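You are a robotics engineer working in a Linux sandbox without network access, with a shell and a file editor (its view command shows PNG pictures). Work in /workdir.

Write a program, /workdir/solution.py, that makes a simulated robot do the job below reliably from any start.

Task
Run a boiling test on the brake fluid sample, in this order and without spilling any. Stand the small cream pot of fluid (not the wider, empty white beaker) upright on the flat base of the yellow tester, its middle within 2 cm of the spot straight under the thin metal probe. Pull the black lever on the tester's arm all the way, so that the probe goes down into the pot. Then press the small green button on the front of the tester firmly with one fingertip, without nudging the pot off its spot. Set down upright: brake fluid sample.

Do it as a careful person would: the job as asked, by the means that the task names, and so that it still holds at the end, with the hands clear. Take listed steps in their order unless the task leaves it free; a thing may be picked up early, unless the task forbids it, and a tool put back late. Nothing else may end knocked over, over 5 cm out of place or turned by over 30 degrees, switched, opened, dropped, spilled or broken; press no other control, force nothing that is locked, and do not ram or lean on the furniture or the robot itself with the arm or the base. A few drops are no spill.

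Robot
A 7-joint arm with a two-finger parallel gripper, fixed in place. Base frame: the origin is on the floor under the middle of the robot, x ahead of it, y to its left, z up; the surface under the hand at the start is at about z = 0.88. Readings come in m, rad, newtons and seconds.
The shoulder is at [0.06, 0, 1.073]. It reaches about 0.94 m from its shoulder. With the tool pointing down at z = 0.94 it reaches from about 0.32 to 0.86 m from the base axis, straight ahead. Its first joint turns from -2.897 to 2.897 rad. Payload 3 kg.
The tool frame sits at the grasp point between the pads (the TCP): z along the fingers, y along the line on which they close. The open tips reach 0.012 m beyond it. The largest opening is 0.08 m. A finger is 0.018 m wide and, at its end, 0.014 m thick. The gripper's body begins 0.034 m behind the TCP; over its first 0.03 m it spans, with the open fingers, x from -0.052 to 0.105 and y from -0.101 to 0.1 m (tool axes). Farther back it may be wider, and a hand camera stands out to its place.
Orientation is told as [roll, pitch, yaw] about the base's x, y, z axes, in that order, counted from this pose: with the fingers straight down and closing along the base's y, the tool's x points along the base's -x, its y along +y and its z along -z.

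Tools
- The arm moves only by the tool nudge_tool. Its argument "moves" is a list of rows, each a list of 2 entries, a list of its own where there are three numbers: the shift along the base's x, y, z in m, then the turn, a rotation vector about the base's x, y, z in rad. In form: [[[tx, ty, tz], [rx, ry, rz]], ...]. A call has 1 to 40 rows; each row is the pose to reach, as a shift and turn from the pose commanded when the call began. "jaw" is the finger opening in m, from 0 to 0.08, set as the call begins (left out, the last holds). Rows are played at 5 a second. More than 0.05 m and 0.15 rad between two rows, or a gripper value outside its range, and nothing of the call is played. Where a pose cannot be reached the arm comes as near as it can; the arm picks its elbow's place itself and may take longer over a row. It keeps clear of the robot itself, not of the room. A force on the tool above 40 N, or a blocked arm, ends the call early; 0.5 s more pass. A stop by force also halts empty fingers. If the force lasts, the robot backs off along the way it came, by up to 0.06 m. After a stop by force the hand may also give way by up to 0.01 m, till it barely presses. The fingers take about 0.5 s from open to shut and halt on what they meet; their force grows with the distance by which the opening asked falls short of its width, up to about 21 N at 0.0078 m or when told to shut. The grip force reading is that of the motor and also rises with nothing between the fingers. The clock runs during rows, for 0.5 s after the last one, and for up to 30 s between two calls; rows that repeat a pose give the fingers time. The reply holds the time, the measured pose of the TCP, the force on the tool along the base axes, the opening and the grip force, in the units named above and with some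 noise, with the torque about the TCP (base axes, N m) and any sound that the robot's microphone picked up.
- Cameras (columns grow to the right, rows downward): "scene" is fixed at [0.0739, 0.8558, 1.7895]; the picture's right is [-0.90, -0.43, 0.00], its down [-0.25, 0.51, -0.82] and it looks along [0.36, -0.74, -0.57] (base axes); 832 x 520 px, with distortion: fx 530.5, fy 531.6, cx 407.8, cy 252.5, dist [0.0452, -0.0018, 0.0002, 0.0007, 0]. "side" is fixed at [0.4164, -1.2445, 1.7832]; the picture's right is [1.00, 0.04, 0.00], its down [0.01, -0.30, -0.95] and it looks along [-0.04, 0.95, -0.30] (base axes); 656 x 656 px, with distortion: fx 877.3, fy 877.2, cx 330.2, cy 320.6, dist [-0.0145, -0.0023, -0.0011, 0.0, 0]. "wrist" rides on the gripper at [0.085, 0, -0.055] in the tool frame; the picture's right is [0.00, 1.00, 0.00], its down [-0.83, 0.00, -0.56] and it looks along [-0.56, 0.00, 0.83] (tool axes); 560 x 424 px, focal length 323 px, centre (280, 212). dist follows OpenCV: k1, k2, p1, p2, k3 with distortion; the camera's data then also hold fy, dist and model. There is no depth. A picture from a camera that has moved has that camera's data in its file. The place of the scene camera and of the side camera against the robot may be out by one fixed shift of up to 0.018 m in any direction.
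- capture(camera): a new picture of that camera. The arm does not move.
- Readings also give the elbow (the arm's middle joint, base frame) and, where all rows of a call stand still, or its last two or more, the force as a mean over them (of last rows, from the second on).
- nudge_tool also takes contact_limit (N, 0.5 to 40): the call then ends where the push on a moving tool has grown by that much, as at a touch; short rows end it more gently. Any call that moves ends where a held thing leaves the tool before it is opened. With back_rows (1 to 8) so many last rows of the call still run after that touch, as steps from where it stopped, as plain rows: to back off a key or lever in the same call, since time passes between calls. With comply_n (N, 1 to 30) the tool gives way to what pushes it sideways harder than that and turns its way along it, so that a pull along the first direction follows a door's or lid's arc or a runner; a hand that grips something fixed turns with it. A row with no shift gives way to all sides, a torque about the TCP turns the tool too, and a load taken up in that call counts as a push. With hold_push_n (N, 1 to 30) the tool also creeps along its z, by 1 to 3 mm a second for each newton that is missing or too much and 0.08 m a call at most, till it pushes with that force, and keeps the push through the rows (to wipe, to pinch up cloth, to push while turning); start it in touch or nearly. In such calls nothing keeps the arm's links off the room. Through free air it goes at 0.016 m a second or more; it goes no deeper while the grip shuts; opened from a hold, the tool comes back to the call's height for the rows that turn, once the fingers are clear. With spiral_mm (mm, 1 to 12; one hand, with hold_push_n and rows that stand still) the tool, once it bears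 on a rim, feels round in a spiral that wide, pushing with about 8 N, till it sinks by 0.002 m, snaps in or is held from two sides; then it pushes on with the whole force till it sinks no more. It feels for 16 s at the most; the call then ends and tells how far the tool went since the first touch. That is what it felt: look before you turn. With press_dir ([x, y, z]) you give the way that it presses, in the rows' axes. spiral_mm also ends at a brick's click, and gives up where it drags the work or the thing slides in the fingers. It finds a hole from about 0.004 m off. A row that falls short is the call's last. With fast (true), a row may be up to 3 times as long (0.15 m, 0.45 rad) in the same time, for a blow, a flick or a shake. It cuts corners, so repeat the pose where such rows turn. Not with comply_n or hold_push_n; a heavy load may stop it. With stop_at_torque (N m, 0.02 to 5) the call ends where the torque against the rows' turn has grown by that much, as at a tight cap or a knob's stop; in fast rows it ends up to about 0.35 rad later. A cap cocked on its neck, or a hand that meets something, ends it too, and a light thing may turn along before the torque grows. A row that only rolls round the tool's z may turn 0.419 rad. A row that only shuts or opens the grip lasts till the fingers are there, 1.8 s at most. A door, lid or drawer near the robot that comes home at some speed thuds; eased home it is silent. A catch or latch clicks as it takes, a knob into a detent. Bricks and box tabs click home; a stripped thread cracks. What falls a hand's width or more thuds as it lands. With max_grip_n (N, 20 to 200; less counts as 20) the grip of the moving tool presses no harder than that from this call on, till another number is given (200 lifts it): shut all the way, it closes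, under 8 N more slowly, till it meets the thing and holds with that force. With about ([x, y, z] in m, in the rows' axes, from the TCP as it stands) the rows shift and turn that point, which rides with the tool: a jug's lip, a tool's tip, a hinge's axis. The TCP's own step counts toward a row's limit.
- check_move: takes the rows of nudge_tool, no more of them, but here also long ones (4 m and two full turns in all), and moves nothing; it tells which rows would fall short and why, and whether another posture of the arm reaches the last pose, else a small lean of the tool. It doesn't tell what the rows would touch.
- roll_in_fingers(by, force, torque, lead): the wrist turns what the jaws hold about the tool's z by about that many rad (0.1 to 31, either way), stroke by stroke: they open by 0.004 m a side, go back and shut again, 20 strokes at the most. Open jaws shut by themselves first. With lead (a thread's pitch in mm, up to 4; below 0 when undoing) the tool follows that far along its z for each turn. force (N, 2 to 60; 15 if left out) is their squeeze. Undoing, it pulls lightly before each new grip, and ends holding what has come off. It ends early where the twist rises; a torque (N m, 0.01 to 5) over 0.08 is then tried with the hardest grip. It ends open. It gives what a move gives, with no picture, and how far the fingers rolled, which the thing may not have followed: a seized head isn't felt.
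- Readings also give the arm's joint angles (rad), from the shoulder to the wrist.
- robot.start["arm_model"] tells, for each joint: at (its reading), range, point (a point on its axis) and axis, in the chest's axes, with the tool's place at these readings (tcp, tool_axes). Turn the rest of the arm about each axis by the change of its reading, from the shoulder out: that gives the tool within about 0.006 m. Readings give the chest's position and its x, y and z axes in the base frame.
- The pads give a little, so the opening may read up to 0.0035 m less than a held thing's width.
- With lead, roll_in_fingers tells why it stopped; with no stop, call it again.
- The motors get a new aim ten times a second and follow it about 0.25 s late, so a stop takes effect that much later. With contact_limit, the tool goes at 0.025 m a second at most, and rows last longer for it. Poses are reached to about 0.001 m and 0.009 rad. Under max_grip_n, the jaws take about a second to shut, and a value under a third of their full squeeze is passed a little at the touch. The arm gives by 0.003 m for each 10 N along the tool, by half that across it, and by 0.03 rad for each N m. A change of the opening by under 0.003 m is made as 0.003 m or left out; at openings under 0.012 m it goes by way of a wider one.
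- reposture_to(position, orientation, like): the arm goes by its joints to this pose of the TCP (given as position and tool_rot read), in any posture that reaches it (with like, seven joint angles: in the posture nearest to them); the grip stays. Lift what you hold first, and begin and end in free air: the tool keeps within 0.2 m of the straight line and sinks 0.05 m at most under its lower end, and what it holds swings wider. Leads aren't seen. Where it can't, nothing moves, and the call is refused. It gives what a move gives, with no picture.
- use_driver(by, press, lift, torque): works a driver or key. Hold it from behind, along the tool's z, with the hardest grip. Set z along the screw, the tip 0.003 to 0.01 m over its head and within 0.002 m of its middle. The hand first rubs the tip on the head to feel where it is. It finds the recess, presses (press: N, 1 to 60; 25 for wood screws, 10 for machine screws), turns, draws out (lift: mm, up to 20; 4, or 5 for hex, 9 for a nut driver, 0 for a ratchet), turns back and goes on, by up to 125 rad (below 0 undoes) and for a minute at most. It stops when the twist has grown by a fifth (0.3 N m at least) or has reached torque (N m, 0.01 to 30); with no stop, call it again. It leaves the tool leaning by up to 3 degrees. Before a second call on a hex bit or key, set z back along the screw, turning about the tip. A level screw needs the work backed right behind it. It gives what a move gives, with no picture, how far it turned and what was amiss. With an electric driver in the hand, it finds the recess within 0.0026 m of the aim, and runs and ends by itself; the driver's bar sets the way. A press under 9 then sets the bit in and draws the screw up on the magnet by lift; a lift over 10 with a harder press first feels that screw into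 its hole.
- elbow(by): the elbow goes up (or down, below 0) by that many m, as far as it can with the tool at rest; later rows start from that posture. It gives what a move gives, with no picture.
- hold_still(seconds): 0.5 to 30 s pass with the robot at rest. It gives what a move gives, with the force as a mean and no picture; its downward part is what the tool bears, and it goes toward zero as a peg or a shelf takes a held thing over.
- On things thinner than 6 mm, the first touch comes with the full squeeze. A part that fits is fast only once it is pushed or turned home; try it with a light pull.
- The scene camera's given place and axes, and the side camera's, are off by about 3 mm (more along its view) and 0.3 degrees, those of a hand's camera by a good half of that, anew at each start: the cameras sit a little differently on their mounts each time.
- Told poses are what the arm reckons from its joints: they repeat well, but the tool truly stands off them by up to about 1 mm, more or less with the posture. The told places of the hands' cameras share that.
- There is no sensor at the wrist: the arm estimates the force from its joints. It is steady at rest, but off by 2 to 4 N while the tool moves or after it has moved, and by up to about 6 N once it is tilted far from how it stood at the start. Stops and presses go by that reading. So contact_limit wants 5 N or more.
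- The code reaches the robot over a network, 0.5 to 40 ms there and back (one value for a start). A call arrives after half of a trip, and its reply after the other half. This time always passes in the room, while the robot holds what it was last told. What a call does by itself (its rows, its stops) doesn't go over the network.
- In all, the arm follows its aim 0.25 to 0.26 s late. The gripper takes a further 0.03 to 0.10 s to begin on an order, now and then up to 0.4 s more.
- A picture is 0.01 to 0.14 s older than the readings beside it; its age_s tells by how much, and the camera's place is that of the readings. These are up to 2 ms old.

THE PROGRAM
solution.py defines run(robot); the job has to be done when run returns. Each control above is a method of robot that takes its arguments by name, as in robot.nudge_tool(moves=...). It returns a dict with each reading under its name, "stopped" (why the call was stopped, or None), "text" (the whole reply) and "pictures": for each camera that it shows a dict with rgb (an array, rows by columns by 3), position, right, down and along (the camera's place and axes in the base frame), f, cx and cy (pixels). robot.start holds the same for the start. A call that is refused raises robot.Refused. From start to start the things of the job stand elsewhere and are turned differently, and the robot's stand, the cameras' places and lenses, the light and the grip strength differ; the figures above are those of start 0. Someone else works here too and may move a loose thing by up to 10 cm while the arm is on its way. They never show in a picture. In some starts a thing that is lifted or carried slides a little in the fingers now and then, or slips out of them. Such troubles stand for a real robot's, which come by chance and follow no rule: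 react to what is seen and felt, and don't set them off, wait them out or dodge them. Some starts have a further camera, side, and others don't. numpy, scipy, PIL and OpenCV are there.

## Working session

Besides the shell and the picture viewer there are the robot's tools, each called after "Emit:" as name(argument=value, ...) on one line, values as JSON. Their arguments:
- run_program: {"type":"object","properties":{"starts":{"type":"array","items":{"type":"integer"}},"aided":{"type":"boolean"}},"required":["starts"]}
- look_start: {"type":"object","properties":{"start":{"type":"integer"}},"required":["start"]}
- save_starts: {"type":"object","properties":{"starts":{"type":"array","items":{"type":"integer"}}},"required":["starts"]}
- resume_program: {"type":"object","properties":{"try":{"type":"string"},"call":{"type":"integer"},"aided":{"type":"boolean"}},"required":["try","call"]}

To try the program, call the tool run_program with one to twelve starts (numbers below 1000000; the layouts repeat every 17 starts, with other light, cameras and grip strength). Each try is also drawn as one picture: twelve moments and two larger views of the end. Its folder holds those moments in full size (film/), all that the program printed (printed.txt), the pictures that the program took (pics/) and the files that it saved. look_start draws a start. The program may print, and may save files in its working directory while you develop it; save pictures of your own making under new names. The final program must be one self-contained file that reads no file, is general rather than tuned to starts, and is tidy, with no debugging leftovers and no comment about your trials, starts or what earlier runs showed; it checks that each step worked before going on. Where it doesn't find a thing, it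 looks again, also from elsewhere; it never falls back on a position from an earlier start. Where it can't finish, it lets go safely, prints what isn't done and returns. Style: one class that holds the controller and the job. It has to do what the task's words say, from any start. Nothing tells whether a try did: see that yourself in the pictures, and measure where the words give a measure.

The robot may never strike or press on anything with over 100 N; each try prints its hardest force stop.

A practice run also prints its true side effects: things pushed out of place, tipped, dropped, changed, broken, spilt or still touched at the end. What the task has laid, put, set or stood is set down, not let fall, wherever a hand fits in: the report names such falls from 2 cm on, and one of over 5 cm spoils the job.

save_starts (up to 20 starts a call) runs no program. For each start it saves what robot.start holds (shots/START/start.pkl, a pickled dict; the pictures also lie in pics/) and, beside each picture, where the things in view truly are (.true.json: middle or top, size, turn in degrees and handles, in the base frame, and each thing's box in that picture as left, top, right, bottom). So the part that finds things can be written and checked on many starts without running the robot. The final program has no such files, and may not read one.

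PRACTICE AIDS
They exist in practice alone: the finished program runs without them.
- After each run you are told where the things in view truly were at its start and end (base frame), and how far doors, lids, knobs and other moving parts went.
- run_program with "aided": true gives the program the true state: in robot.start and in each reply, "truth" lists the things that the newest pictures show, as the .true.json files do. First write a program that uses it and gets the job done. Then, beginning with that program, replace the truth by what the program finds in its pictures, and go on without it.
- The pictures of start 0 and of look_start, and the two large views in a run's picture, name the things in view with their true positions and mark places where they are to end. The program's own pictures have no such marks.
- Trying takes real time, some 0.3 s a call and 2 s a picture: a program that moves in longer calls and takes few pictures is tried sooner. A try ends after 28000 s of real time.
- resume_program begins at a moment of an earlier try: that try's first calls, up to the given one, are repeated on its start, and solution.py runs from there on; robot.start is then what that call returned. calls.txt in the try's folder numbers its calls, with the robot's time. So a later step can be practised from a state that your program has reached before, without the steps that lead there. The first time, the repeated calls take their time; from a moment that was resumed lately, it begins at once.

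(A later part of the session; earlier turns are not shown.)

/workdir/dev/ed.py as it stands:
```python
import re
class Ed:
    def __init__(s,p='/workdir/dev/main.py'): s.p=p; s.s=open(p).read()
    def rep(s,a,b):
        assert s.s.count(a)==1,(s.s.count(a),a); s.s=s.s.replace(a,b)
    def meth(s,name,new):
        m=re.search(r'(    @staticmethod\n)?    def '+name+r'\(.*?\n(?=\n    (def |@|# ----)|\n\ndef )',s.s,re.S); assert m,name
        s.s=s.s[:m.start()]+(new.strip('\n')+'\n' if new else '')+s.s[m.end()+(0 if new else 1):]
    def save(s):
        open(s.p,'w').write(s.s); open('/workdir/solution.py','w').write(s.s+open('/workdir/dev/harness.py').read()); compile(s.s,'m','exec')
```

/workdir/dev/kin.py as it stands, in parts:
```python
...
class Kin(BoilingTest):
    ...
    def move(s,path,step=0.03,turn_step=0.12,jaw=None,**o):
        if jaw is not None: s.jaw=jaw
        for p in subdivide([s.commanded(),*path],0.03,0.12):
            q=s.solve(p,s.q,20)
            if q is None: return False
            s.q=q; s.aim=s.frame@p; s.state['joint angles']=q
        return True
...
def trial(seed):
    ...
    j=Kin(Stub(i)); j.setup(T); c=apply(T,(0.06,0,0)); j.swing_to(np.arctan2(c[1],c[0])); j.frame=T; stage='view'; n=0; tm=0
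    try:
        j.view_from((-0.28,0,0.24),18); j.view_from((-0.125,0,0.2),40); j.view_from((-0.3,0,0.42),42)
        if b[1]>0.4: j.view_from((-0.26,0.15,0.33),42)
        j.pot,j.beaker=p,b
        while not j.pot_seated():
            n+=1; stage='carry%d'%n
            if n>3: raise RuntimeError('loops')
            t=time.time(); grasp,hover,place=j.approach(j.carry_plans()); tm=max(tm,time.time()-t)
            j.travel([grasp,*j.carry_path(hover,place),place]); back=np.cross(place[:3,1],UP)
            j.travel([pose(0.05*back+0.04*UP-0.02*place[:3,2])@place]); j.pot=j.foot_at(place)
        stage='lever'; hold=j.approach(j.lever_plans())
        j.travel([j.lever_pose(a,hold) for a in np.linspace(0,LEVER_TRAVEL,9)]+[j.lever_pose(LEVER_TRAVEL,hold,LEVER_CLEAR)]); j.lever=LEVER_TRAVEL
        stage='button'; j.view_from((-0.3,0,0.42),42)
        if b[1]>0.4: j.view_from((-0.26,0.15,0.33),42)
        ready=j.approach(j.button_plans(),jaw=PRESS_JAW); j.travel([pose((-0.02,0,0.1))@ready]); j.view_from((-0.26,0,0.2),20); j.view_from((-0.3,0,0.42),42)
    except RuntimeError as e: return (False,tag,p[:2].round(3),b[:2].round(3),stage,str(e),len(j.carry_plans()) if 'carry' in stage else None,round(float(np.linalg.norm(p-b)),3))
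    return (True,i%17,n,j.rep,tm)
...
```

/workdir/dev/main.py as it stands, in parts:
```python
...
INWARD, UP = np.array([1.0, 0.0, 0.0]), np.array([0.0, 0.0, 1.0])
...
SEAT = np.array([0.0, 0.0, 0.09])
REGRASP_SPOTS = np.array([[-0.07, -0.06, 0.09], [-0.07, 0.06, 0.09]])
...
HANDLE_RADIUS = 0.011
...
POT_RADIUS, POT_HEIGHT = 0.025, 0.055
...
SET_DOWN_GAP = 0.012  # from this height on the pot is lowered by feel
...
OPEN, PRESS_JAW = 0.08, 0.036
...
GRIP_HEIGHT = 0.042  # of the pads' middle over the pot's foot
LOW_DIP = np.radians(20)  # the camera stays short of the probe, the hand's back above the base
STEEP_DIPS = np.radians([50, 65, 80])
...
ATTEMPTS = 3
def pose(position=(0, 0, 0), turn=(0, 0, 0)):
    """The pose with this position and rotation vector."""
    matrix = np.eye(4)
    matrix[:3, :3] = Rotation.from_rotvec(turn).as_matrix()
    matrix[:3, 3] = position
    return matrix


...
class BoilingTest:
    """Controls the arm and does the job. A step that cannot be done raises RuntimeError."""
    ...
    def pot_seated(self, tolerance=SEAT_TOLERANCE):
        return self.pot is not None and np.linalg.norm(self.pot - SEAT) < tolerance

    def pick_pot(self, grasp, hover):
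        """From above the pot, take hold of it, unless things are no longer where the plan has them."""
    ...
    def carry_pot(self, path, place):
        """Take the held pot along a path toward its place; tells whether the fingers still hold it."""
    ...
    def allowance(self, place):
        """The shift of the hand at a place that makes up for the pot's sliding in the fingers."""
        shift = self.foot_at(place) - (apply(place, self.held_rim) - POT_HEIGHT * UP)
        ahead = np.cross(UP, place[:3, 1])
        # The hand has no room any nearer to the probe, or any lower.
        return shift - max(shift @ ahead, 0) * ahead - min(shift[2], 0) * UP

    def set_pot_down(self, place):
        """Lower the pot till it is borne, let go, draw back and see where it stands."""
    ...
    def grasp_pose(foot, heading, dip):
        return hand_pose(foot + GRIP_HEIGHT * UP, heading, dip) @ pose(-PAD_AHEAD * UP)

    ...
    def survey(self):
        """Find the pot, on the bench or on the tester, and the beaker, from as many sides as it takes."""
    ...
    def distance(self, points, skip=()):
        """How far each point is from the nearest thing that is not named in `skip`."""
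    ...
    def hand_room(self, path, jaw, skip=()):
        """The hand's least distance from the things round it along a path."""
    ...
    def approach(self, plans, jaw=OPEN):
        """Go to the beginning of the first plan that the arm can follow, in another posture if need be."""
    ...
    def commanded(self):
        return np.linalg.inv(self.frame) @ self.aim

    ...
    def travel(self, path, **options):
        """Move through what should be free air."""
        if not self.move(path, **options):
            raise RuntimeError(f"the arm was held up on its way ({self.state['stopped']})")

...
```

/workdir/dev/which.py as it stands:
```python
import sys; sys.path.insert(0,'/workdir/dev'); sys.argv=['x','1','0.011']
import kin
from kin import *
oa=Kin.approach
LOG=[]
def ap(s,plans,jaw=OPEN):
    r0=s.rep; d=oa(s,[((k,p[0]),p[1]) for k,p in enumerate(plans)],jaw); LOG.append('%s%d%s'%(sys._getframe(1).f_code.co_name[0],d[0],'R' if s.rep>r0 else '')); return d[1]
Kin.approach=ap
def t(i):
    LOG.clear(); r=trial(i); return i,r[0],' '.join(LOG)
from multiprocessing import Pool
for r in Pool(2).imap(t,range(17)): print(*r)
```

```bash
cd /workdir && cp dev/main_v2.py solution.py; sed 's/ q \[[^]]*\]//' runs/015_start29/log.txt | cut -c1-260
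```

```text
4.8 nudge swing_to<find_tester 19 {} p [-0.3167, 0.2912, 0.6008] F [0.7, 1.2, 2.3] w 0.0801 pot [-0.23, -0.034, 0.028] 0
  capture 1 look<find_tester
  fit True [-0.0022 -0.0035] 0.17
11.4 nudge travel<approach<_ap 28 {'jaw': 0.08} p [-0.2004, 0.1936, 0.2397] F [0.9, 3.6, 2.1] w 0.0801 pot [-0.23, -0.034, 0.028] 0
  capture 2 look<view_from<find_tester
13.7 nudge travel<approach<_ap 8 {'jaw': 0.08} p [-0.0907, 0.0846, 0.2] F [0.6, 2.3, 1.7] w 0.0801 pot [-0.23, -0.034, 0.028] 0
  capture 3 look<view_from<find_tester
  fit True [ 0.0013 -0.0045] -0.45
16.8 nudge travel<approach<_ap 12 {'jaw': 0.08} p [-0.2096, 0.2093, 0.4201] F [1.7, 2.9, 3.5] w 0.0801 pot [-0.23, -0.034, 0.028] 0
  capture 4 look<view_from<survey
  rim [-0.234  -0.0348  0.055 ] 0.0251 1.0
  rim [-0.215   0.2491  0.06  ] 0.0325 0.94
   survey None
27.9 nudge travel<approach<_ap 15 {'jaw': 0.08} p [-0.2548, -0.0345, 0.1237] F [0.7, 1.3, 2.3] w 0.0801 pot [-0.23, -0.034, 0.028] 0
  capture 5 look<pick_pot<seat_pot
  rim [-0.2353 -0.0338  0.055 ] 0.0255 1.0
  rim None None 0.35
   beaker_moved False
34.0 nudge pick_pot<seat_pot 18 {'contact_limit': 6} p [-0.236, -0.0362, 0.044] F [1.2, 1.1, 1.8] w 0.0801 pot [-0.23, -0.034, 0.028] 0
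  capture 6 look<pot_gone<pick_pot
  rim [-0.2353 -0.0338  0.055 ] 0.0258 0.97
36.4 nudge grip<pick_pot<seat_pot 4 {'jaw': 0.0} p [-0.2362, -0.0362, 0.0443] F [1.0, 1.3, 1.1] w 0.0476 pot [-0.23, -0.033, 0.028] 1
   pick_pot True
38.9 nudge carry_pot<seat_pot 10 {} p [-0.255, -0.0343, 0.1591] F [0.1, 1.2, 0.7] w 0.0476 pot [-0.249, -0.032, 0.142] 1
  capture 7 look<track_held_pot<carry_pot
  rim [-0.2543 -0.0315  0.1683] 0.0264 0.87
   carry_pot True
43.0 nudge carry_pot<seat_pot 13 {} p [-0.1108, -0.0638, 0.1595] F [0.2, 1.1, 0.0] w 0.0476 pot [-0.105, -0.06, 0.142] 1
  capture 8 look<track_held_pot<carry_pot
  rim [-0.1102 -0.059   0.1738] 0.0254 0.87
45.2 nudge carry_pot<seat_pot 4 {} p [-0.0715, -0.0652, 0.1462] F [-0.2, 0.8, 0.7] w 0.0476 pot [-0.065, -0.061, 0.128] 1
  capture 9 look<track_held_pot<carry_pot
  rim [-0.0706 -0.0596  0.1608] 0.0253 0.87
   carry_pot True
49.4 nudge touch_down<set_pot_down<seat_pot 25 {'contact_limit': 5} p [-0.0717, -0.0654, 0.1358] F [0.5, 2.1, 2.9] w 0.0476 pot [-0.065, -0.061, 0.118] 1 stopped in row 14: the force on the tool changed by as much as was asked; the commanded pose now lies on t
50.9 nudge touch_down<set_pot_down<seat_pot 14 {'contact_limit': 5} p [-0.0718, -0.0654, 0.1358] F [1.3, 1.1, 3.5] w 0.0476 pot [-0.066, -0.062, 0.118] 1 stopped in row 5: the force on the tool changed by as much as was asked; the commanded pose now lies on th
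52.4 nudge grip<set_pot_down<seat_pot 4 {'jaw': 0.08} p [-0.0707, -0.0656, 0.1357] F [1.1, 0.9, 2.6] w 0.0794 pot [-0.065, -0.062, 0.118] 0
54.3 nudge travel<set_pot_down<seat_pot 7 {} p [-0.1338, -0.0649, 0.1909] F [0.7, 1.7, 0.8] w 0.0794 pot [-0.065, -0.062, 0.118] 0
  capture 10 look<set_pot_down<seat_pot
  rim [-0.0688 -0.061   0.145 ] 0.0255 1.0
60.6 nudge reposture<approach<_ap 11 {} p [-0.2987, -0.0642, 0.3999] F [-0.3, 1.9, 0.5] w 0.0794 pot [-0.065, -0.062, 0.118] 0
68.0 repos reposture<approach<_ap 0 {} p [-0.2988, -0.0631, 0.4004] F [0.5, 2.0, 3.1] w 0.0794 pot [-0.065, -0.062, 0.118] 0
   reposture True
71.2 nudge travel<approach<_ap 13 {'jaw': 0.08} p [-0.091, -0.0651, 0.1728] F [0.8, 1.7, 2.9] w 0.0794 pot [-0.065, -0.062, 0.118] 0
  capture 11 look<pick_pot<seat_pot
  rim [-0.0665 -0.0572  0.145 ] 0.0251 1.0
  rim None None 0.41
   beaker_moved False
75.9 nudge pick_pot<seat_pot 10 {'contact_limit': 6} p [-0.0686, -0.0613, 0.1327] F [0.6, 0.9, 3.2] w 0.0794 pot [-0.065, -0.062, 0.118] 0
  capture 12 look<pot_gone<pick_pot
  rim [-0.0665 -0.0575  0.145 ] 0.0251 1.0
78.2 nudge grip<pick_pot<seat_pot 4 {'jaw': 0.0} p [-0.0684, -0.0611, 0.133] F [0.4, 1.9, 3.5] w 0.0476 pot [-0.065, -0.06, 0.118] 0
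   pick_pot True
79.3 nudge carry_pot<seat_pot 3 {} p [-0.091, -0.0646, 0.1581] F [0.2, 1.5, 1.3] w 0.0479 pot [-0.088, -0.064, 0.118] 0
  capture 13 look<track_held_pot<carry_pot
  rim [-0.0896 -0.0592  0.1506] 0.0232 0.88
   carry_pot True
80.6 nudge carry_pot<seat_pot 4 {} p [-0.091, -0.0646, 0.1605] F [0.8, 0.4, 3.0] w 0.0 pot [-0.088, -0.054, 0.118] 0 stopped in row 1: the held thing left the tool; the commanded pose is now the measured one
82.3 nudge grip<let_go<carry_pot 4 {'jaw': 0.08} p [-0.0909, -0.0648, 0.1603] F [0.9, 0.4, 2.5] w 0.0801 pot [-0.088, -0.054, 0.118] 0
85.7 nudge let_go<carry_pot<seat_pot 14 {'contact_limit': 8} p [-0.1479, -0.0645, 0.2008] F [0.2, 1.7, 2.5] w 0.0801 pot [-0.088, -0.054, 0.118] 0
   carry_pot False
88.7 nudge travel<approach<_ap 12 {'jaw': 0.08} p [-0.2991, -0.0019, 0.4203] F [0.4, 0.8, 3.4] w 0.0801 pot [-0.088, -0.054, 0.118] 0
  capture 14 look<view_from<survey
  rim [-0.0897 -0.0493  0.145 ] 0.0249 0.96
  rim [-0.2152  0.2519  0.06  ] 0.0336 0.96
   survey None
94.3 nudge travel<approach<_ap 13 {'jaw': 0.08} p [-0.1112, -0.0529, 0.1727] F [0.6, 2.1, 2.2] w 0.0801 pot [-0.088, -0.054, 0.118] 0
  capture 15 look<pick_pot<seat_pot
  rim [-0.089 -0.05   0.145] 0.0251 1.0
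  rim None None 0.34
   beaker_moved False
99.0 nudge pick_pot<seat_pot 10 {'contact_limit': 6} p [-0.0909, -0.0536, 0.1334] F [0.5, 2.6, 2.8] w 0.0801 pot [-0.088, -0.054, 0.118] 0
  capture 16 look<pot_gone<pick_pot
  rim [-0.0887 -0.0503  0.145 ] 0.0253 1.0
101.4 nudge grip<pick_pot<seat_pot 4 {'jaw': 0.0} p [-0.0908, -0.0537, 0.1332] F [0.6, 2.4, 2.8] w 0.0476 pot [-0.088, -0.053, 0.118] 1
   pick_pot True
102.8 nudge carry_pot<seat_pot 3 {} p [-0.1118, -0.0528, 0.1585] F [0.0, 2.2, 2.2] w 0.0 pot [-0.113, -0.053, 0.118] 0 stopped in row 3: the held thing left the tool; the commanded pose is now the measured one
104.5 nudge grip<let_go<carry_pot 4 {'jaw': 0.08} p [-0.1118, -0.0528, 0.1585] F [0.2, 2.2, 2.2] w 0.0801 pot [-0.113, -0.053, 0.118] 0
107.8 nudge let_go<carry_pot<seat_pot 14 {'contact_limit': 8} p [-0.1678, -0.0525, 0.1986] F [1.5, 1.3, 2.4] w 0.0801 pot [-0.113, -0.053, 0.118] 0
   carry_pot False
110.6 nudge travel<approach<_ap 11 {'jaw': 0.08} p [-0.299, -0.002, 0.42] F [0.0, 1.8, 2.5] w 0.0801 pot [-0.113, -0.053, 0.118] 0
  capture 17 look<view_from<survey
  rim [-0.1152 -0.0483  0.145 ] 0.0248 0.97
  rim [-0.215   0.2514  0.06  ] 0.0336 0.94
   survey None
116.0 nudge travel<approach<_ap 12 {'jaw': 0.08} p [-0.1373, -0.0523, 0.1726] F [1.4, 2.5, 2.5] w 0.0801 pot [-0.113, -0.053, 0.118] 0
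  capture 18 look<pick_pot<seat_pot
  rim [-0.1142 -0.0488  0.145 ] 0.0251 1.0
  rim None None 0.49
   beaker_moved False
120.4 nudge pick_pot<seat_pot 10 {'contact_limit': 6} p [-0.1158, -0.0522, 0.1332] F [-0.4, 1.3, 2.2] w 0.0801 pot [-0.113, -0.053, 0.118] 0
  capture 19 look<pot_gone<pick_pot
  rim [-0.114  -0.0485  0.145 ] 0.025 1.0
123.0 nudge grip<pick_pot<seat_pot 4 {'jaw': 0.0} p [-0.116, -0.0522, 0.1333] F [-0.4, 1.7, 2.2] w 0.0479 pot [-0.113, -0.051, 0.118] 0
   pick_pot True
124.1 nudge carry_pot<seat_pot 3 {} p [-0.1378, -0.051, 0.1583] F [0.6, 1.1, 2.8] w 0.0378 pot [-0.222, -0.047, 0.025] 88 stopped in row 3: the held thing left the tool; the commanded pose is now the measured one
132.7 nudge touch_down<let_go<carry_pot 40 {'contact_limit': 5} p [-0.1374, -0.0514, 0.0796] F [0.3, 1.9, 4.2] w 0.0 pot [-0.23, -0.058, 0.024] 90
133.9 nudge touch_down<let_go<carry_pot 21 {'contact_limit': 5} p [-0.1373, -0.0517, 0.0792] F [-0.1, 1.8, 2.2] w 0.0 pot [-0.231, -0.058, 0.024] 90 stopped in row 3: the force on the tool changed by as much as was asked; the commanded pose now lies on the row
134.9 nudge touch_down<let_go<carry_pot 22 {'contact_limit': 5} p [-0.1374, -0.0511, 0.0794] F [-0.8, 1.7, 2.0] w 0.0 pot [-0.232, -0.058, 0.024] 90 stopped in row 2: the force on the tool changed by as much as was asked; the commanded pose now lies on the row
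136.8 nudge grip<let_go<carry_pot 4 {'jaw': 0.08} p [-0.1377, -0.0517, 0.0794] F [1.2, 0.6, 4.8] w 0.0801 pot [-0.232, -0.058, 0.024] 90
140.1 nudge let_go<carry_pot<seat_pot 14 {'contact_limit': 8} p [-0.1939, -0.0506, 0.1203] F [0.4, 1.8, 1.9] w 0.0801 pot [-0.232, -0.058, 0.024] 90
   carry_pot False
143.4 nudge travel<approach<_ap 13 {'jaw': 0.08} p [-0.2989, -0.002, 0.4195] F [-0.2, 1.3, 1.9] w 0.0801 pot [-0.232, -0.058, 0.024] 90
  capture 20 look<view_from<survey
  rim None None 0.44
  rim [-0.215   0.2521  0.06  ] 0.0334 0.95
148.0 nudge travel<approach<_ap 8 {'jaw': 0.08} p [-0.2577, 0.1473, 0.3303] F [0.0, 1.5, 1.0] w 0.0801 pot [-0.232, -0.058, 0.024] 90
  capture 21 look<view_from<survey
  rim None None 0.38
152.1 nudge travel<approach<_ap 11 {'jaw': 0.08} p [-0.26, -0.1225, 0.3297] F [1.8, -0.1, 2.5] w 0.0801 pot [-0.232, -0.058, 0.024] 90
  capture 22 look<view_from<survey
  rim None None 0.3
155.5 nudge travel<approach<_ap 7 {'jaw': 0.08} p [-0.2191, -0.0025, 0.2503] F [0.9, 1.2, 2.2] w 0.0801 pot [-0.232, -0.058, 0.024] 90
  capture 23 look<view_from<survey
  rim None None 0.4
```

View /workdir/runs/015_start29/film.png

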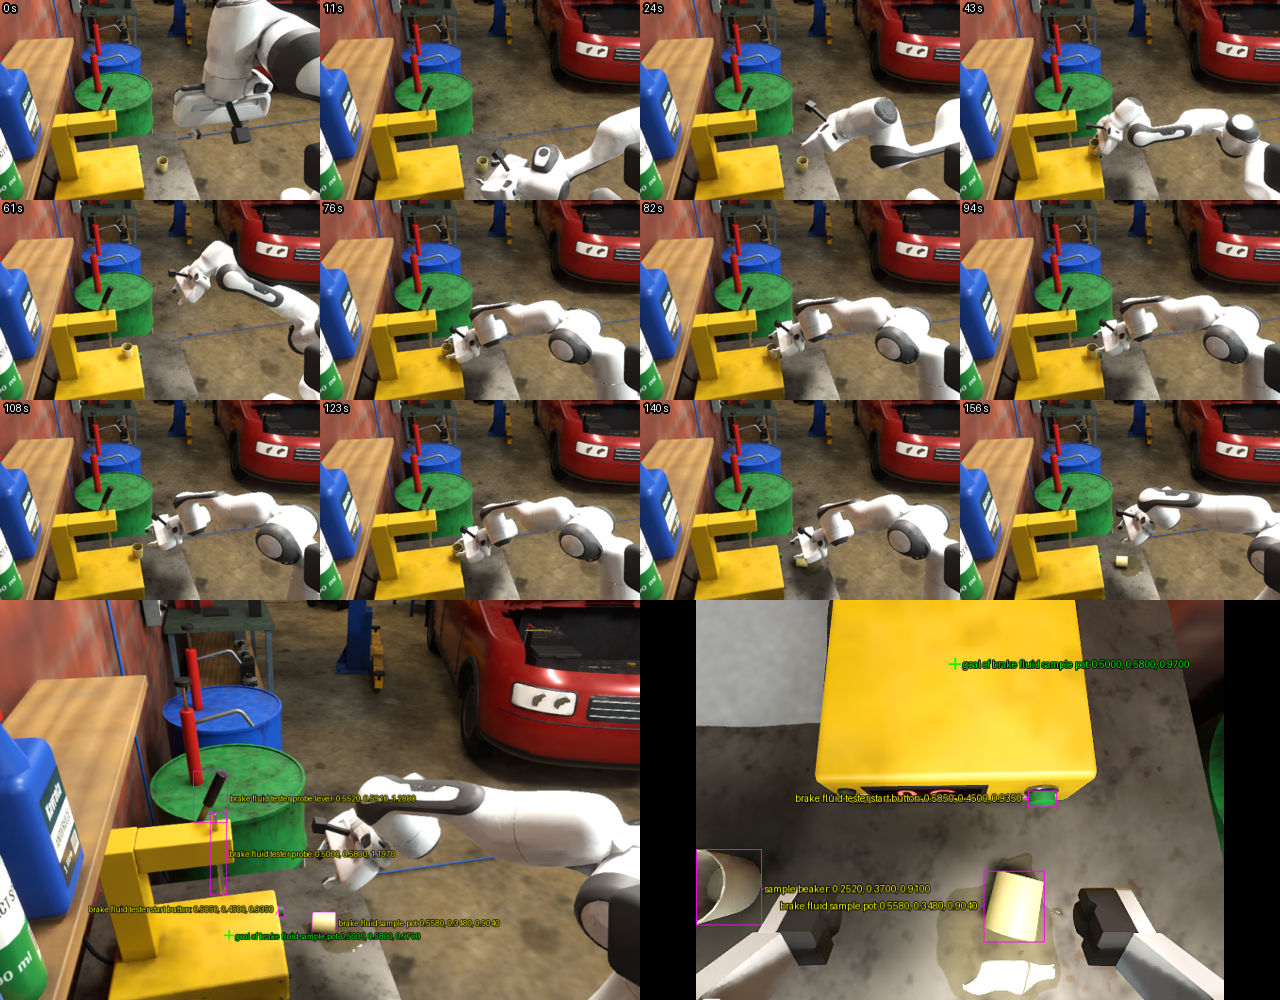

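```bash
cd /workdir && cat dev/slide.py; grep -l "left the tool" runs/*/log.txt; for f in $(grep -l "left the tool" runs/*/log.txt | grep -v 015_start29); do echo "== $f"; sed 's/ q \[[^]]*\]//' $f | grep -E "carry|grip<|let_go|touch_down|lift" | cut -c1-200 | head -24; done; ls runs | wc -l
```

```text
import sys,glob,re,numpy as np
for d in sorted(glob.glob('/workdir/runs/%s_start*'%sys.argv[1])):
    L=open(d+'/log.txt').read().split('\n'); out=[]; flag=False
    for l in L:
        if re.search(r'nudge (grip<pick_pot|carry_pot|travel<carry_pot|touch_down<set|grip<set)',l) and ' pot [' in l:
            p=np.array(eval(re.search(r' p (\[.*?\])',l).group(1))); m=re.search(r' pot (\[.*?\]) (\d+)',l); q=np.array(eval(m.group(1))); w=float(re.search(r' w (\S+)',l).group(1))
            v=(round(np.linalg.norm((q-p)[:2])*1000),round((q-p)[2]*1000),int(m.group(2)))
            if 'grip<pick' in l: ref=v; out.append('|')
            if w<0.02: out.append('lost'); continue
            if abs(v[0]-ref[0])>2 or abs(v[1]-ref[1])>1 or v[2]>2: flag=True
            out.append('%d,%d,%d'%v)
    if flag: print(d.split('/')[-1],*out)
runs/010_start18/log.txt
runs/010_start6/log.txt
runs/012_start29/log.txt
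runs/015_start29/log.txt
== runs/010_start18/log.txt
28.9 nudge grip<pick_pot<seat_pot 4 {'jaw': 0.0} p [-0.1828, 0.2156, 0.0428] F [-0.9, 0.2, 3.3] w 0.0491 pot [-0.178, 0.216, 0.028] 0
30.4 nudge carry_pot<seat_pot 10 {} p [-0.193, 0.2167, 0.1016] F [0.4, -2.0, 2.6] w 0.0 pot [-0.195, 0.197, 0.028] 0 stopped in row 6: the held thing left the tool; the commanded pose is now the measu
32.2 nudge grip<let_go<carry_pot 4 {'jaw': 0.08} p [-0.1927, 0.2165, 0.1016] F [0.4, -1.5, 2.7] w 0.08 pot [-0.195, 0.197, 0.028] 0
35.5 nudge let_go<carry_pot<seat_pot 14 {'contact_limit': 8} p [-0.2496, 0.2171, 0.1421] F [-1.9, -2.3, 2.0] w 0.08 pot [-0.195, 0.197, 0.028] 0
   carry_pot False
52.9 nudge grip<pick_pot<seat_pot 4 {'jaw': 0.0} p [-0.1998, 0.1965, 0.0431] F [-1.2, -0.5, 3.4] w 0.0491 pot [-0.195, 0.197, 0.028] 0
55.4 nudge carry_pot<seat_pot 10 {} p [-0.2201, 0.1976, 0.1582] F [-0.3, -1.0, 1.4] w 0.0491 pot [-0.215, 0.198, 0.143] 0
  capture 10 look<track_held_pot<carry_pot
61.3 nudge carry_pot<seat_pot 22 {} p [-0.0458, -0.0008, 0.1574] F [1.0, -0.6, 1.5] w 0.0491 pot [-0.041, -0.001, 0.142] 0
  capture 11 look<track_held_pot<carry_pot
63.3 nudge carry_pot<seat_pot 4 {} p [-0.0057, -0.0004, 0.1449] F [-0.9, -0.2, 2.4] w 0.0491 pot [-0.001, 0.0, 0.129] 0
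  capture 12 look<track_held_pot<carry_pot
65.2 nudge travel<carry_pot<seat_pot 1 {} p [-0.0059, -0.0005, 0.1446] F [-0.2, -0.3, 0.8] w 0.0491 pot [-0.001, 0.0, 0.129] 0
   carry_pot True
70.2 nudge grip<set_pot_down<seat_pot 4 {'jaw': 0.08} p [-0.0054, -0.0006, 0.1331] F [-1.0, -1.9, 4.1] w 0.08 pot [-0.001, 0.0, 0.118] 0
86.0 nudge grip<pull_lever 4 {'jaw': 0.0} p [-0.0144, -0.0513, 0.4545] F [0.0, 0.5, 1.7] w 0.0218 pot [-0.001, 0.0, 0.118] 0 lev 0.5
== runs/010_start6/log.txt
29.4 nudge grip<pick_pot<seat_pot 4 {'jaw': 0.0} p [-0.178, 0.2089, 0.0432] F [0.6, -2.4, 1.7] w 0.0477 pot [-0.174, 0.208, 0.028] 1
31.7 nudge carry_pot<seat_pot 10 {} p [-0.1949, 0.2095, 0.1502] F [0.5, -2.0, 0.0] w 0.0 pot [-0.187, 0.213, 0.028] 0 stopped in row 10: the held thing left the tool; the commanded pose is now the mea
33.4 nudge grip<let_go<carry_pot 4 {'jaw': 0.08} p [-0.1947, 0.2095, 0.1504] F [0.1, -2.1, 0.1] w 0.0801 pot [-0.187, 0.213, 0.028] 0
36.7 nudge let_go<carry_pot<seat_pot 14 {'contact_limit': 8} p [-0.2518, 0.2093, 0.1911] F [0.1, -2.1, 0.8] w 0.0801 pot [-0.187, 0.213, 0.028] 0
   carry_pot False
56.3 nudge grip<pick_pot<seat_pot 4 {'jaw': 0.0} p [-0.1906, 0.2149, 0.0436] F [-0.5, -1.8, 1.2] w 0.0482 pot [-0.187, 0.214, 0.028] 0
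58.2 nudge carry_pot<seat_pot 10 {} p [-0.202, 0.2155, 0.1161] F [-0.5, -2.8, 2.3] w 0.0 pot [-0.189, 0.191, 0.028] 0 stopped in row 7: the held thing left the tool; the commanded pose is now the meas
59.9 nudge grip<let_go<carry_pot 4 {'jaw': 0.08} p [-0.202, 0.2156, 0.1161] F [-0.6, -3.0, 2.2] w 0.0801 pot [-0.189, 0.191, 0.028] 0
63.2 nudge let_go<carry_pot<seat_pot 14 {'contact_limit': 8} p [-0.2586, 0.2153, 0.1564] F [-0.6, -2.8, 0.7] w 0.0801 pot [-0.189, 0.191, 0.028] 0
   carry_pot False
82.6 nudge grip<pick_pot<seat_pot 4 {'jaw': 0.0} p [-0.1931, 0.1934, 0.0428] F [0.6, -2.4, 0.3] w 0.0495 pot [-0.189, 0.192, 0.028] 0
85.1 nudge carry_pot<seat_pot 10 {} p [-0.2114, 0.1945, 0.1582] F [-0.2, -2.4, 0.5] w 0.0495 pot [-0.208, 0.193, 0.143] 0
  capture 16 look<track_held_pot<carry_pot
90.6 nudge carry_pot<seat_pot 22 {} p [-0.042, 0.0021, 0.1572] F [-1.4, -1.9, 0.2] w 0.0495 pot [-0.039, 0.001, 0.142] 0
  capture 17 look<track_held_pot<carry_pot
92.5 nudge carry_pot<seat_pot 4 {} p [-0.002, 0.0021, 0.1442] F [-1.6, -3.7, 0.6] w 0.0495 pot [0.001, 0.0, 0.129] 0
  capture 18 look<track_held_pot<carry_pot
93.8 nudge travel<carry_pot<seat_pot 1 {} p [-0.0023, 0.0023, 0.1444] F [-1.5, -3.7, 0.7] w 0.0495 pot [0.001, 0.001, 0.129] 0
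   carry_pot True
98.9 nudge grip<set_pot_down<seat_pot 4 {'jaw': 0.08} p [-0.0022, 0.0022, 0.1328] F [-1.1, -1.9, 3.0] w 0.0796 pot [0.001, 0.001, 0.118] 0
114.9 nudge grip<pull_lever 4 {'jaw': 0.0} p [-0.0136, -0.0488, 0.4548] F [-4.5, -2.2, 1.2] w 0.0218 pot [0.001, 0.001, 0.118] 0 lev 0.1
== runs/012_start29/log.txt
31.0 nudge grip<pick_pot<seat_pot 4 {'jaw': 0.0} p [-0.2346, -0.0363, 0.0429] F [0.8, -0.1, 2.0] w 0.0483 pot [-0.231, -0.032, 0.028] 0
32.6 nudge carry_pot<seat_pot 10 {} p [-0.2454, -0.0419, 0.1104] F [-0.1, -1.3, 0.5] w 0.0 pot [-0.249, -0.042, 0.028] 0 stopped in row 6: the held thing left the tool; the commanded pose is now the m
34.3 nudge grip<let_go<carry_pot 4 {'jaw': 0.08} p [-0.2452, -0.0417, 0.1103] F [0.0, -0.6, 1.1] w 0.0801 pot [-0.249, -0.042, 0.028] 0
37.7 nudge let_go<carry_pot<seat_pot 14 {'contact_limit': 8} p [-0.2945, -0.0693, 0.1509] F [0.5, 1.1, 2.0] w 0.0801 pot [-0.249, -0.042, 0.028] 0
   carry_pot False
55.0 nudge grip<pick_pot<seat_pot 4 {'jaw': 0.0} p [-0.253, -0.0416, 0.0433] F [-0.6, 1.3, 2.6] w 0.0497 pot [-0.25, -0.041, 0.028] 0
57.5 nudge carry_pot<seat_pot 10 {} p [-0.2734, -0.0418, 0.1578] F [0.0, 1.7, 2.3] w 0.0497 pot [-0.27, -0.041, 0.141] 0
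  capture 10 look<track_held_pot<carry_pot
62.6 nudge carry_pot<seat_pot 20 {} p [-0.0433, -0.0017, 0.1578] F [0.9, 1.8, 1.7] w 0.0476 pot [-0.039, -0.001, 0.142] 1
  capture 11 look<track_held_pot<carry_pot
64.6 nudge carry_pot<seat_pot 4 {} p [-0.0046, -0.0014, 0.1448] F [1.4, 1.6, 3.3] w 0.0476 pot [0.0, -0.001, 0.129] 1
  capture 12 look<track_held_pot<carry_pot
66.0 nudge travel<carry_pot<seat_pot 1 {} p [-0.0048, -0.0014, 0.145] F [1.4, 1.6, 3.0] w 0.0476 pot [0.0, -0.001, 0.129] 1
   carry_pot True
71.3 nudge grip<set_pot_down<seat_pot 4 {'jaw': 0.08} p [-0.0046, -0.0014, 0.134] F [1.9, 1.2, 2.0] w 0.0798 pot [0.0, -0.001, 0.118] 0
87.9 nudge grip<pull_lever 4 {'jaw': 0.0} p [-0.0154, -0.0524, 0.4538] F [1.2, 4.0, 3.9] w 0.022 pot [0.0, -0.001, 0.118] 0 lev 1.2
81
```

```bash
cd /workdir && for b in 009 010 011 012 013 015; do echo "== $b"; python dev/slide.py $b 2>&1 | cut -c1-220; done
```

```text
== 009
009_start9 | 3,-16,0 7,-17,2 7,-16,1 6,-16,1 6,-16,1 6,-16,0
== 010
== 011
011_start21 | 6,-15,0 7,-19,1 8,-19,1 8,-18,1 7,-18,1 8,-19,0
011_start23 | 4,-15,0 4,-38,1 6,-38,3 5,-38,3 5,-38,3 7,-39,0
== 012
012_start29 | 6,-15,0 lost | 3,-15,0 3,-17,0 4,-16,1 5,-16,1 5,-16,1 5,-16,0
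012_start36 | 6,-15,0 6,-15,0 5,-16,0 6,-16,0 6,-16,0 5,-21,0
012_start38 | 2,-15,0 4,-38,0 4,-38,0 4,-38,0 5,-38,0 4,-38,0
== 013
013_start42 | 5,-15,0 6,-16,1 7,-16,1 6,-17,1 7,-16,1 6,-16,1 6,-16,0
013_start45 | 4,-16,0 1,-27,8 2,-27,8 2,-28,8 1,-27,8 2,-28,8 4,-30,0 | 3,-15,0 2,-16,0 6,-16,0 5,-15,0 7,-15,0 6,-15,0 6,-15,0
== 015
015_start29 | 7,-16,1 6,-17,1 7,-18,1 8,-18,1 8,-18,1 7,-18,1 7,-18,0 | 4,-15,0 3,-40,0 lost | 3,-15,1 lost | 3,-15,0 84,-133,88
015_start5 | 4,-15,1 3,-34,1 4,-33,1 4,-34,1 5,-34,0 4,-34,0 4,-34,0 | 4,-15,0 4,-15,0 5,-16,0 5,-16,0 4,-15,0 5,-15,0 5,-15,0
```

```bash
cd /workdir && python - <<'E'
import sys; sys.path.insert(0,'/workdir/dev')
from ed import Ed
e=Ed()
e.rep("SET_DOWN_GAP = 0.012  # from this height on the pot is lowered by feel\n","SET_DOWN_GAP = 0.012  # from this height on the pot is lowered by feel\nEDGE_GAP = 0.025  # under the pot as it is carried over the edge of the tester's base\n")
e.meth('seat_pot','''
    def seat_pot(self):
        """Carry the pot until it is seen standing under the probe."""
        for _ in range(4 * ATTEMPTS):
            if self.pot is None:
                self.survey()
            if self.pot_seated():
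                return
            hover, grasp, lifted, place = self.approach(self.carry_plans())
            if not (self.pick_pot(hover, grasp) and self.carry_pot([lifted], grasp)):
                continue
            onward = self.carry_path(lifted, place)
            if self.allowance(grasp)[2] > POT_HEIGHT - GRIP_HEIGHT:
                # It hangs by its rim: put it straight down and grip it anew.
                place = pose((grasp[2, 3] - lifted[2, 3]) * UP) @ lifted
                onward = [pose(SET_DOWN_GAP * UP) @ place]
            if self.carry_pot(onward, place):
                self.set_pot_down(place)
        if not self.pot_seated():
            raise RuntimeError("the pot does not stand under the probe")
''')
e.rep("def pick_pot(self, grasp, hover):","def pick_pot(self, hover, grasp):")
e.rep("        grasp, hover = (pose(seen - planned) @ stage for stage in (grasp, hover))","        hover, grasp = (pose(seen - planned) @ stage for stage in (hover, grasp))")
e.rep("if abs(self.grip(0.0) - 2 * POT_RADIUS) < 0.006:","if self.grip(POT_RADIUS):")
e.rep("if abs(self.grip(0.0) - 2 * HANDLE_RADIUS) < 0.005:","if self.grip(HANDLE_RADIUS):")
e.rep('if self.held_rim is not None and self.state["gripper_width"] > POT_RADIUS:','if self.held_rim is not None and self.grip(POT_RADIUS):')
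e.s=e.s.replace("self.grip(OPEN)","self.release()")
e.meth('grip','''
    def grip(self, radius):
        """Shut the fingers with the hand at rest; tells whether they hold something of this radius."""
        self.move([self.commanded()] * 4, jaw=0.0)
        return abs(self.state["gripper_width"] - 2 * radius) < 0.006

    def release(self):
        self.move([self.commanded()] * 4, jaw=OPEN)
''')
e.meth('carry_plans','''
    def carry_plans(self):
        """Ways to carry the pot, the roomiest first.

        Only a low hand fits under the probe. Where that has no room at the pot, a steep hand
        takes the pot to a free spot on the tester's base, to be gripped anew there.
        """
        if self.pot[2] < SEAT[2] / 2:
            skip, above, lift, dips = ("pot", "bench"), 0.08, SEAT[2] + EDGE_GAP, (LOW_DIP, *STEEP_DIPS)
        else:
            skip, above, lift, dips = ("pot", "base"), 0.04, SET_DOWN_GAP, (LOW_DIP,)
        # The pot rises straight up, or else away from what stands close by it.
        drifts = 0.02 * np.array([(0, 0, 0), (-1, 0, 0), (0, 1, 0), (0, -1, 0)])
        gaps = self.distance(self.pot + POT_HEIGHT * UP + drifts, skip) - POT_RADIUS
        rise = pose(lift * UP + drifts[np.argmax(np.minimum(gaps, 0.016))])
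        picks = []
        for dip, heading in itertools.product(dips, np.radians(np.arange(-75, 76, 7.5))):
            grasp = self.grasp_pose(self.pot, heading, dip)
            hover, lifted = pose(above * UP + 0.02 * self.backward(grasp)) @ grasp, rise @ grasp
            room = min(self.hand_room([hover, grasp], OPEN, skip), self.hand_room([grasp, lifted], 2 * POT_RADIUS, skip))
            if room > 0.002:
                merit = min(room, 0.018) - 0.004 * abs(heading) - (0.009 + 0.001 * dip if dip > LOW_DIP else 0)
                picks.append((merit, dip, [hover, grasp, lifted]))
        plans = []
        for _, dip, stages in sorted(picks, key=lambda pick: -pick[0]):
            spots = REGRASP_SPOTS if dip > LOW_DIP else [SEAT]
            for heading, spot in itertools.product(np.radians([0, -25, 25]), spots):
                place = self.grasp_pose(spot, heading, dip)
                plans.append(([*stages, place], [*stages, *self.carry_path(stages[-1], place), place]))
        return plans
''')
e.meth('carry_path','''
    @staticmethod
    def backward(grasp):
        """The level direction from the fingertips toward the wrist."""
        return np.cross(grasp[:3, 1], UP)

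    def carry_path(self, lifted, place):
        """Level across to just short of the place, and in."""
        short = pose(0.04 * self.backward(place) + (lifted[2, 3] - place[2, 3]) * UP) @ place
        return [short, pose(SET_DOWN_GAP * UP) @ place]
''')
e.rep("        ahead = np.cross(UP, place[:3, 1])\n","        ahead = -self.backward(place)\n")
e.rep("""        back = np.cross(place[:3, 1], UP)
        self.travel([pose(0.05 * back + 0.04 * UP - 0.02 * place[:3, 2]) @ self.commanded()], step=0.012)""","""        away = 0.05 * self.backward(place) + 0.04 * UP - 0.02 * place[:3, 2]
        self.travel([pose(away) @ self.commanded()], step=0.012)""")
e.save()
E
awk 'length>120{print FILENAME": "FNR": "length}' dev/main.py; grep -n "self.grip(\|self.release(" dev/main.py
python - <<'E'
s=open('/workdir/dev/kin.py').read()
s=s.replace("grasp,hover,place=j.approach","hover,grasp,lifted,place=j.approach").replace("[grasp,*j.carry_path(hover,place),place]","[grasp,lifted,*j.carry_path(lifted,place),place]")
open('/workdir/dev/kin.py','w').write(s)
E
python dev/which.py
cat > dev/force2.py <<'E'

_cp=BoilingTest.carry_plans
def _steep(s):
    plans=_cp(s)
    return sorted(plans,key=lambda p: p[0][1][2,2]>-0.5)
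BoilingTest.carry_plans=_steep
BoilingTest.pull_lever=BoilingTest.start_test=lambda s: None
E
cat dev/main.py dev/harness.py dev/force2.py > solution.py
```

```text
dev/main.py: 377: 121
240:            if self.grip(POT_RADIUS):
243:        self.release()
266:        self.release()
284:                if self.grip(HANDLE_RADIUS):
351:        if self.held_rim is not None and self.grip(POT_RADIUS):
354:        self.release()
0 True v0 v0 v0 t0 t0 v0 t0 v0 v0
1 True v0 v0R v0 t0 t0 v0 t0 v0 v0
2 True v0 v0 v0 t0 t0 v0 t0 v0 v0
3 True v0 v0 v0 t0 t0 v0 t0 v0 v0
4 True v0 v0 v0 t0 t0 v0 t0 v0 v0
5 True v0 v0 v0 t0 t0 v0 t0 v0 v0
6 True v0 v0 v0 v0 t0 t0 v0 v0 t0 v0 v0
7 True v0 v0 v0 t0 t0 v0 t0 v0 v0
8 True v0 v0 v0 v0 t0 t0 v0 v0 t0 v0 v0
9 True v0 v0 v0 t0 t0 v0 t0 v0 v0
10 True v0 v0 v0 t0 t0 v0 t0 v0 v0
11 True v0 v0 v0 v0 t0 t0 v0 v0 t0 v0 v0
12 True v0 v0 v0 t0 t5 v0 t0 v0 v0
13 True v0 v0 v0 v0 t0 t0 v0 v0 t0 v0 v0
14 True v0 v0 v0 t0 t0 t0 v0 t0 v0 v0
15 True v0 v0 v0 t0 t0 v0 t0 v0 v0
16 True v0 v0 v0 t0 t0 v0 t0 v0 v0
```

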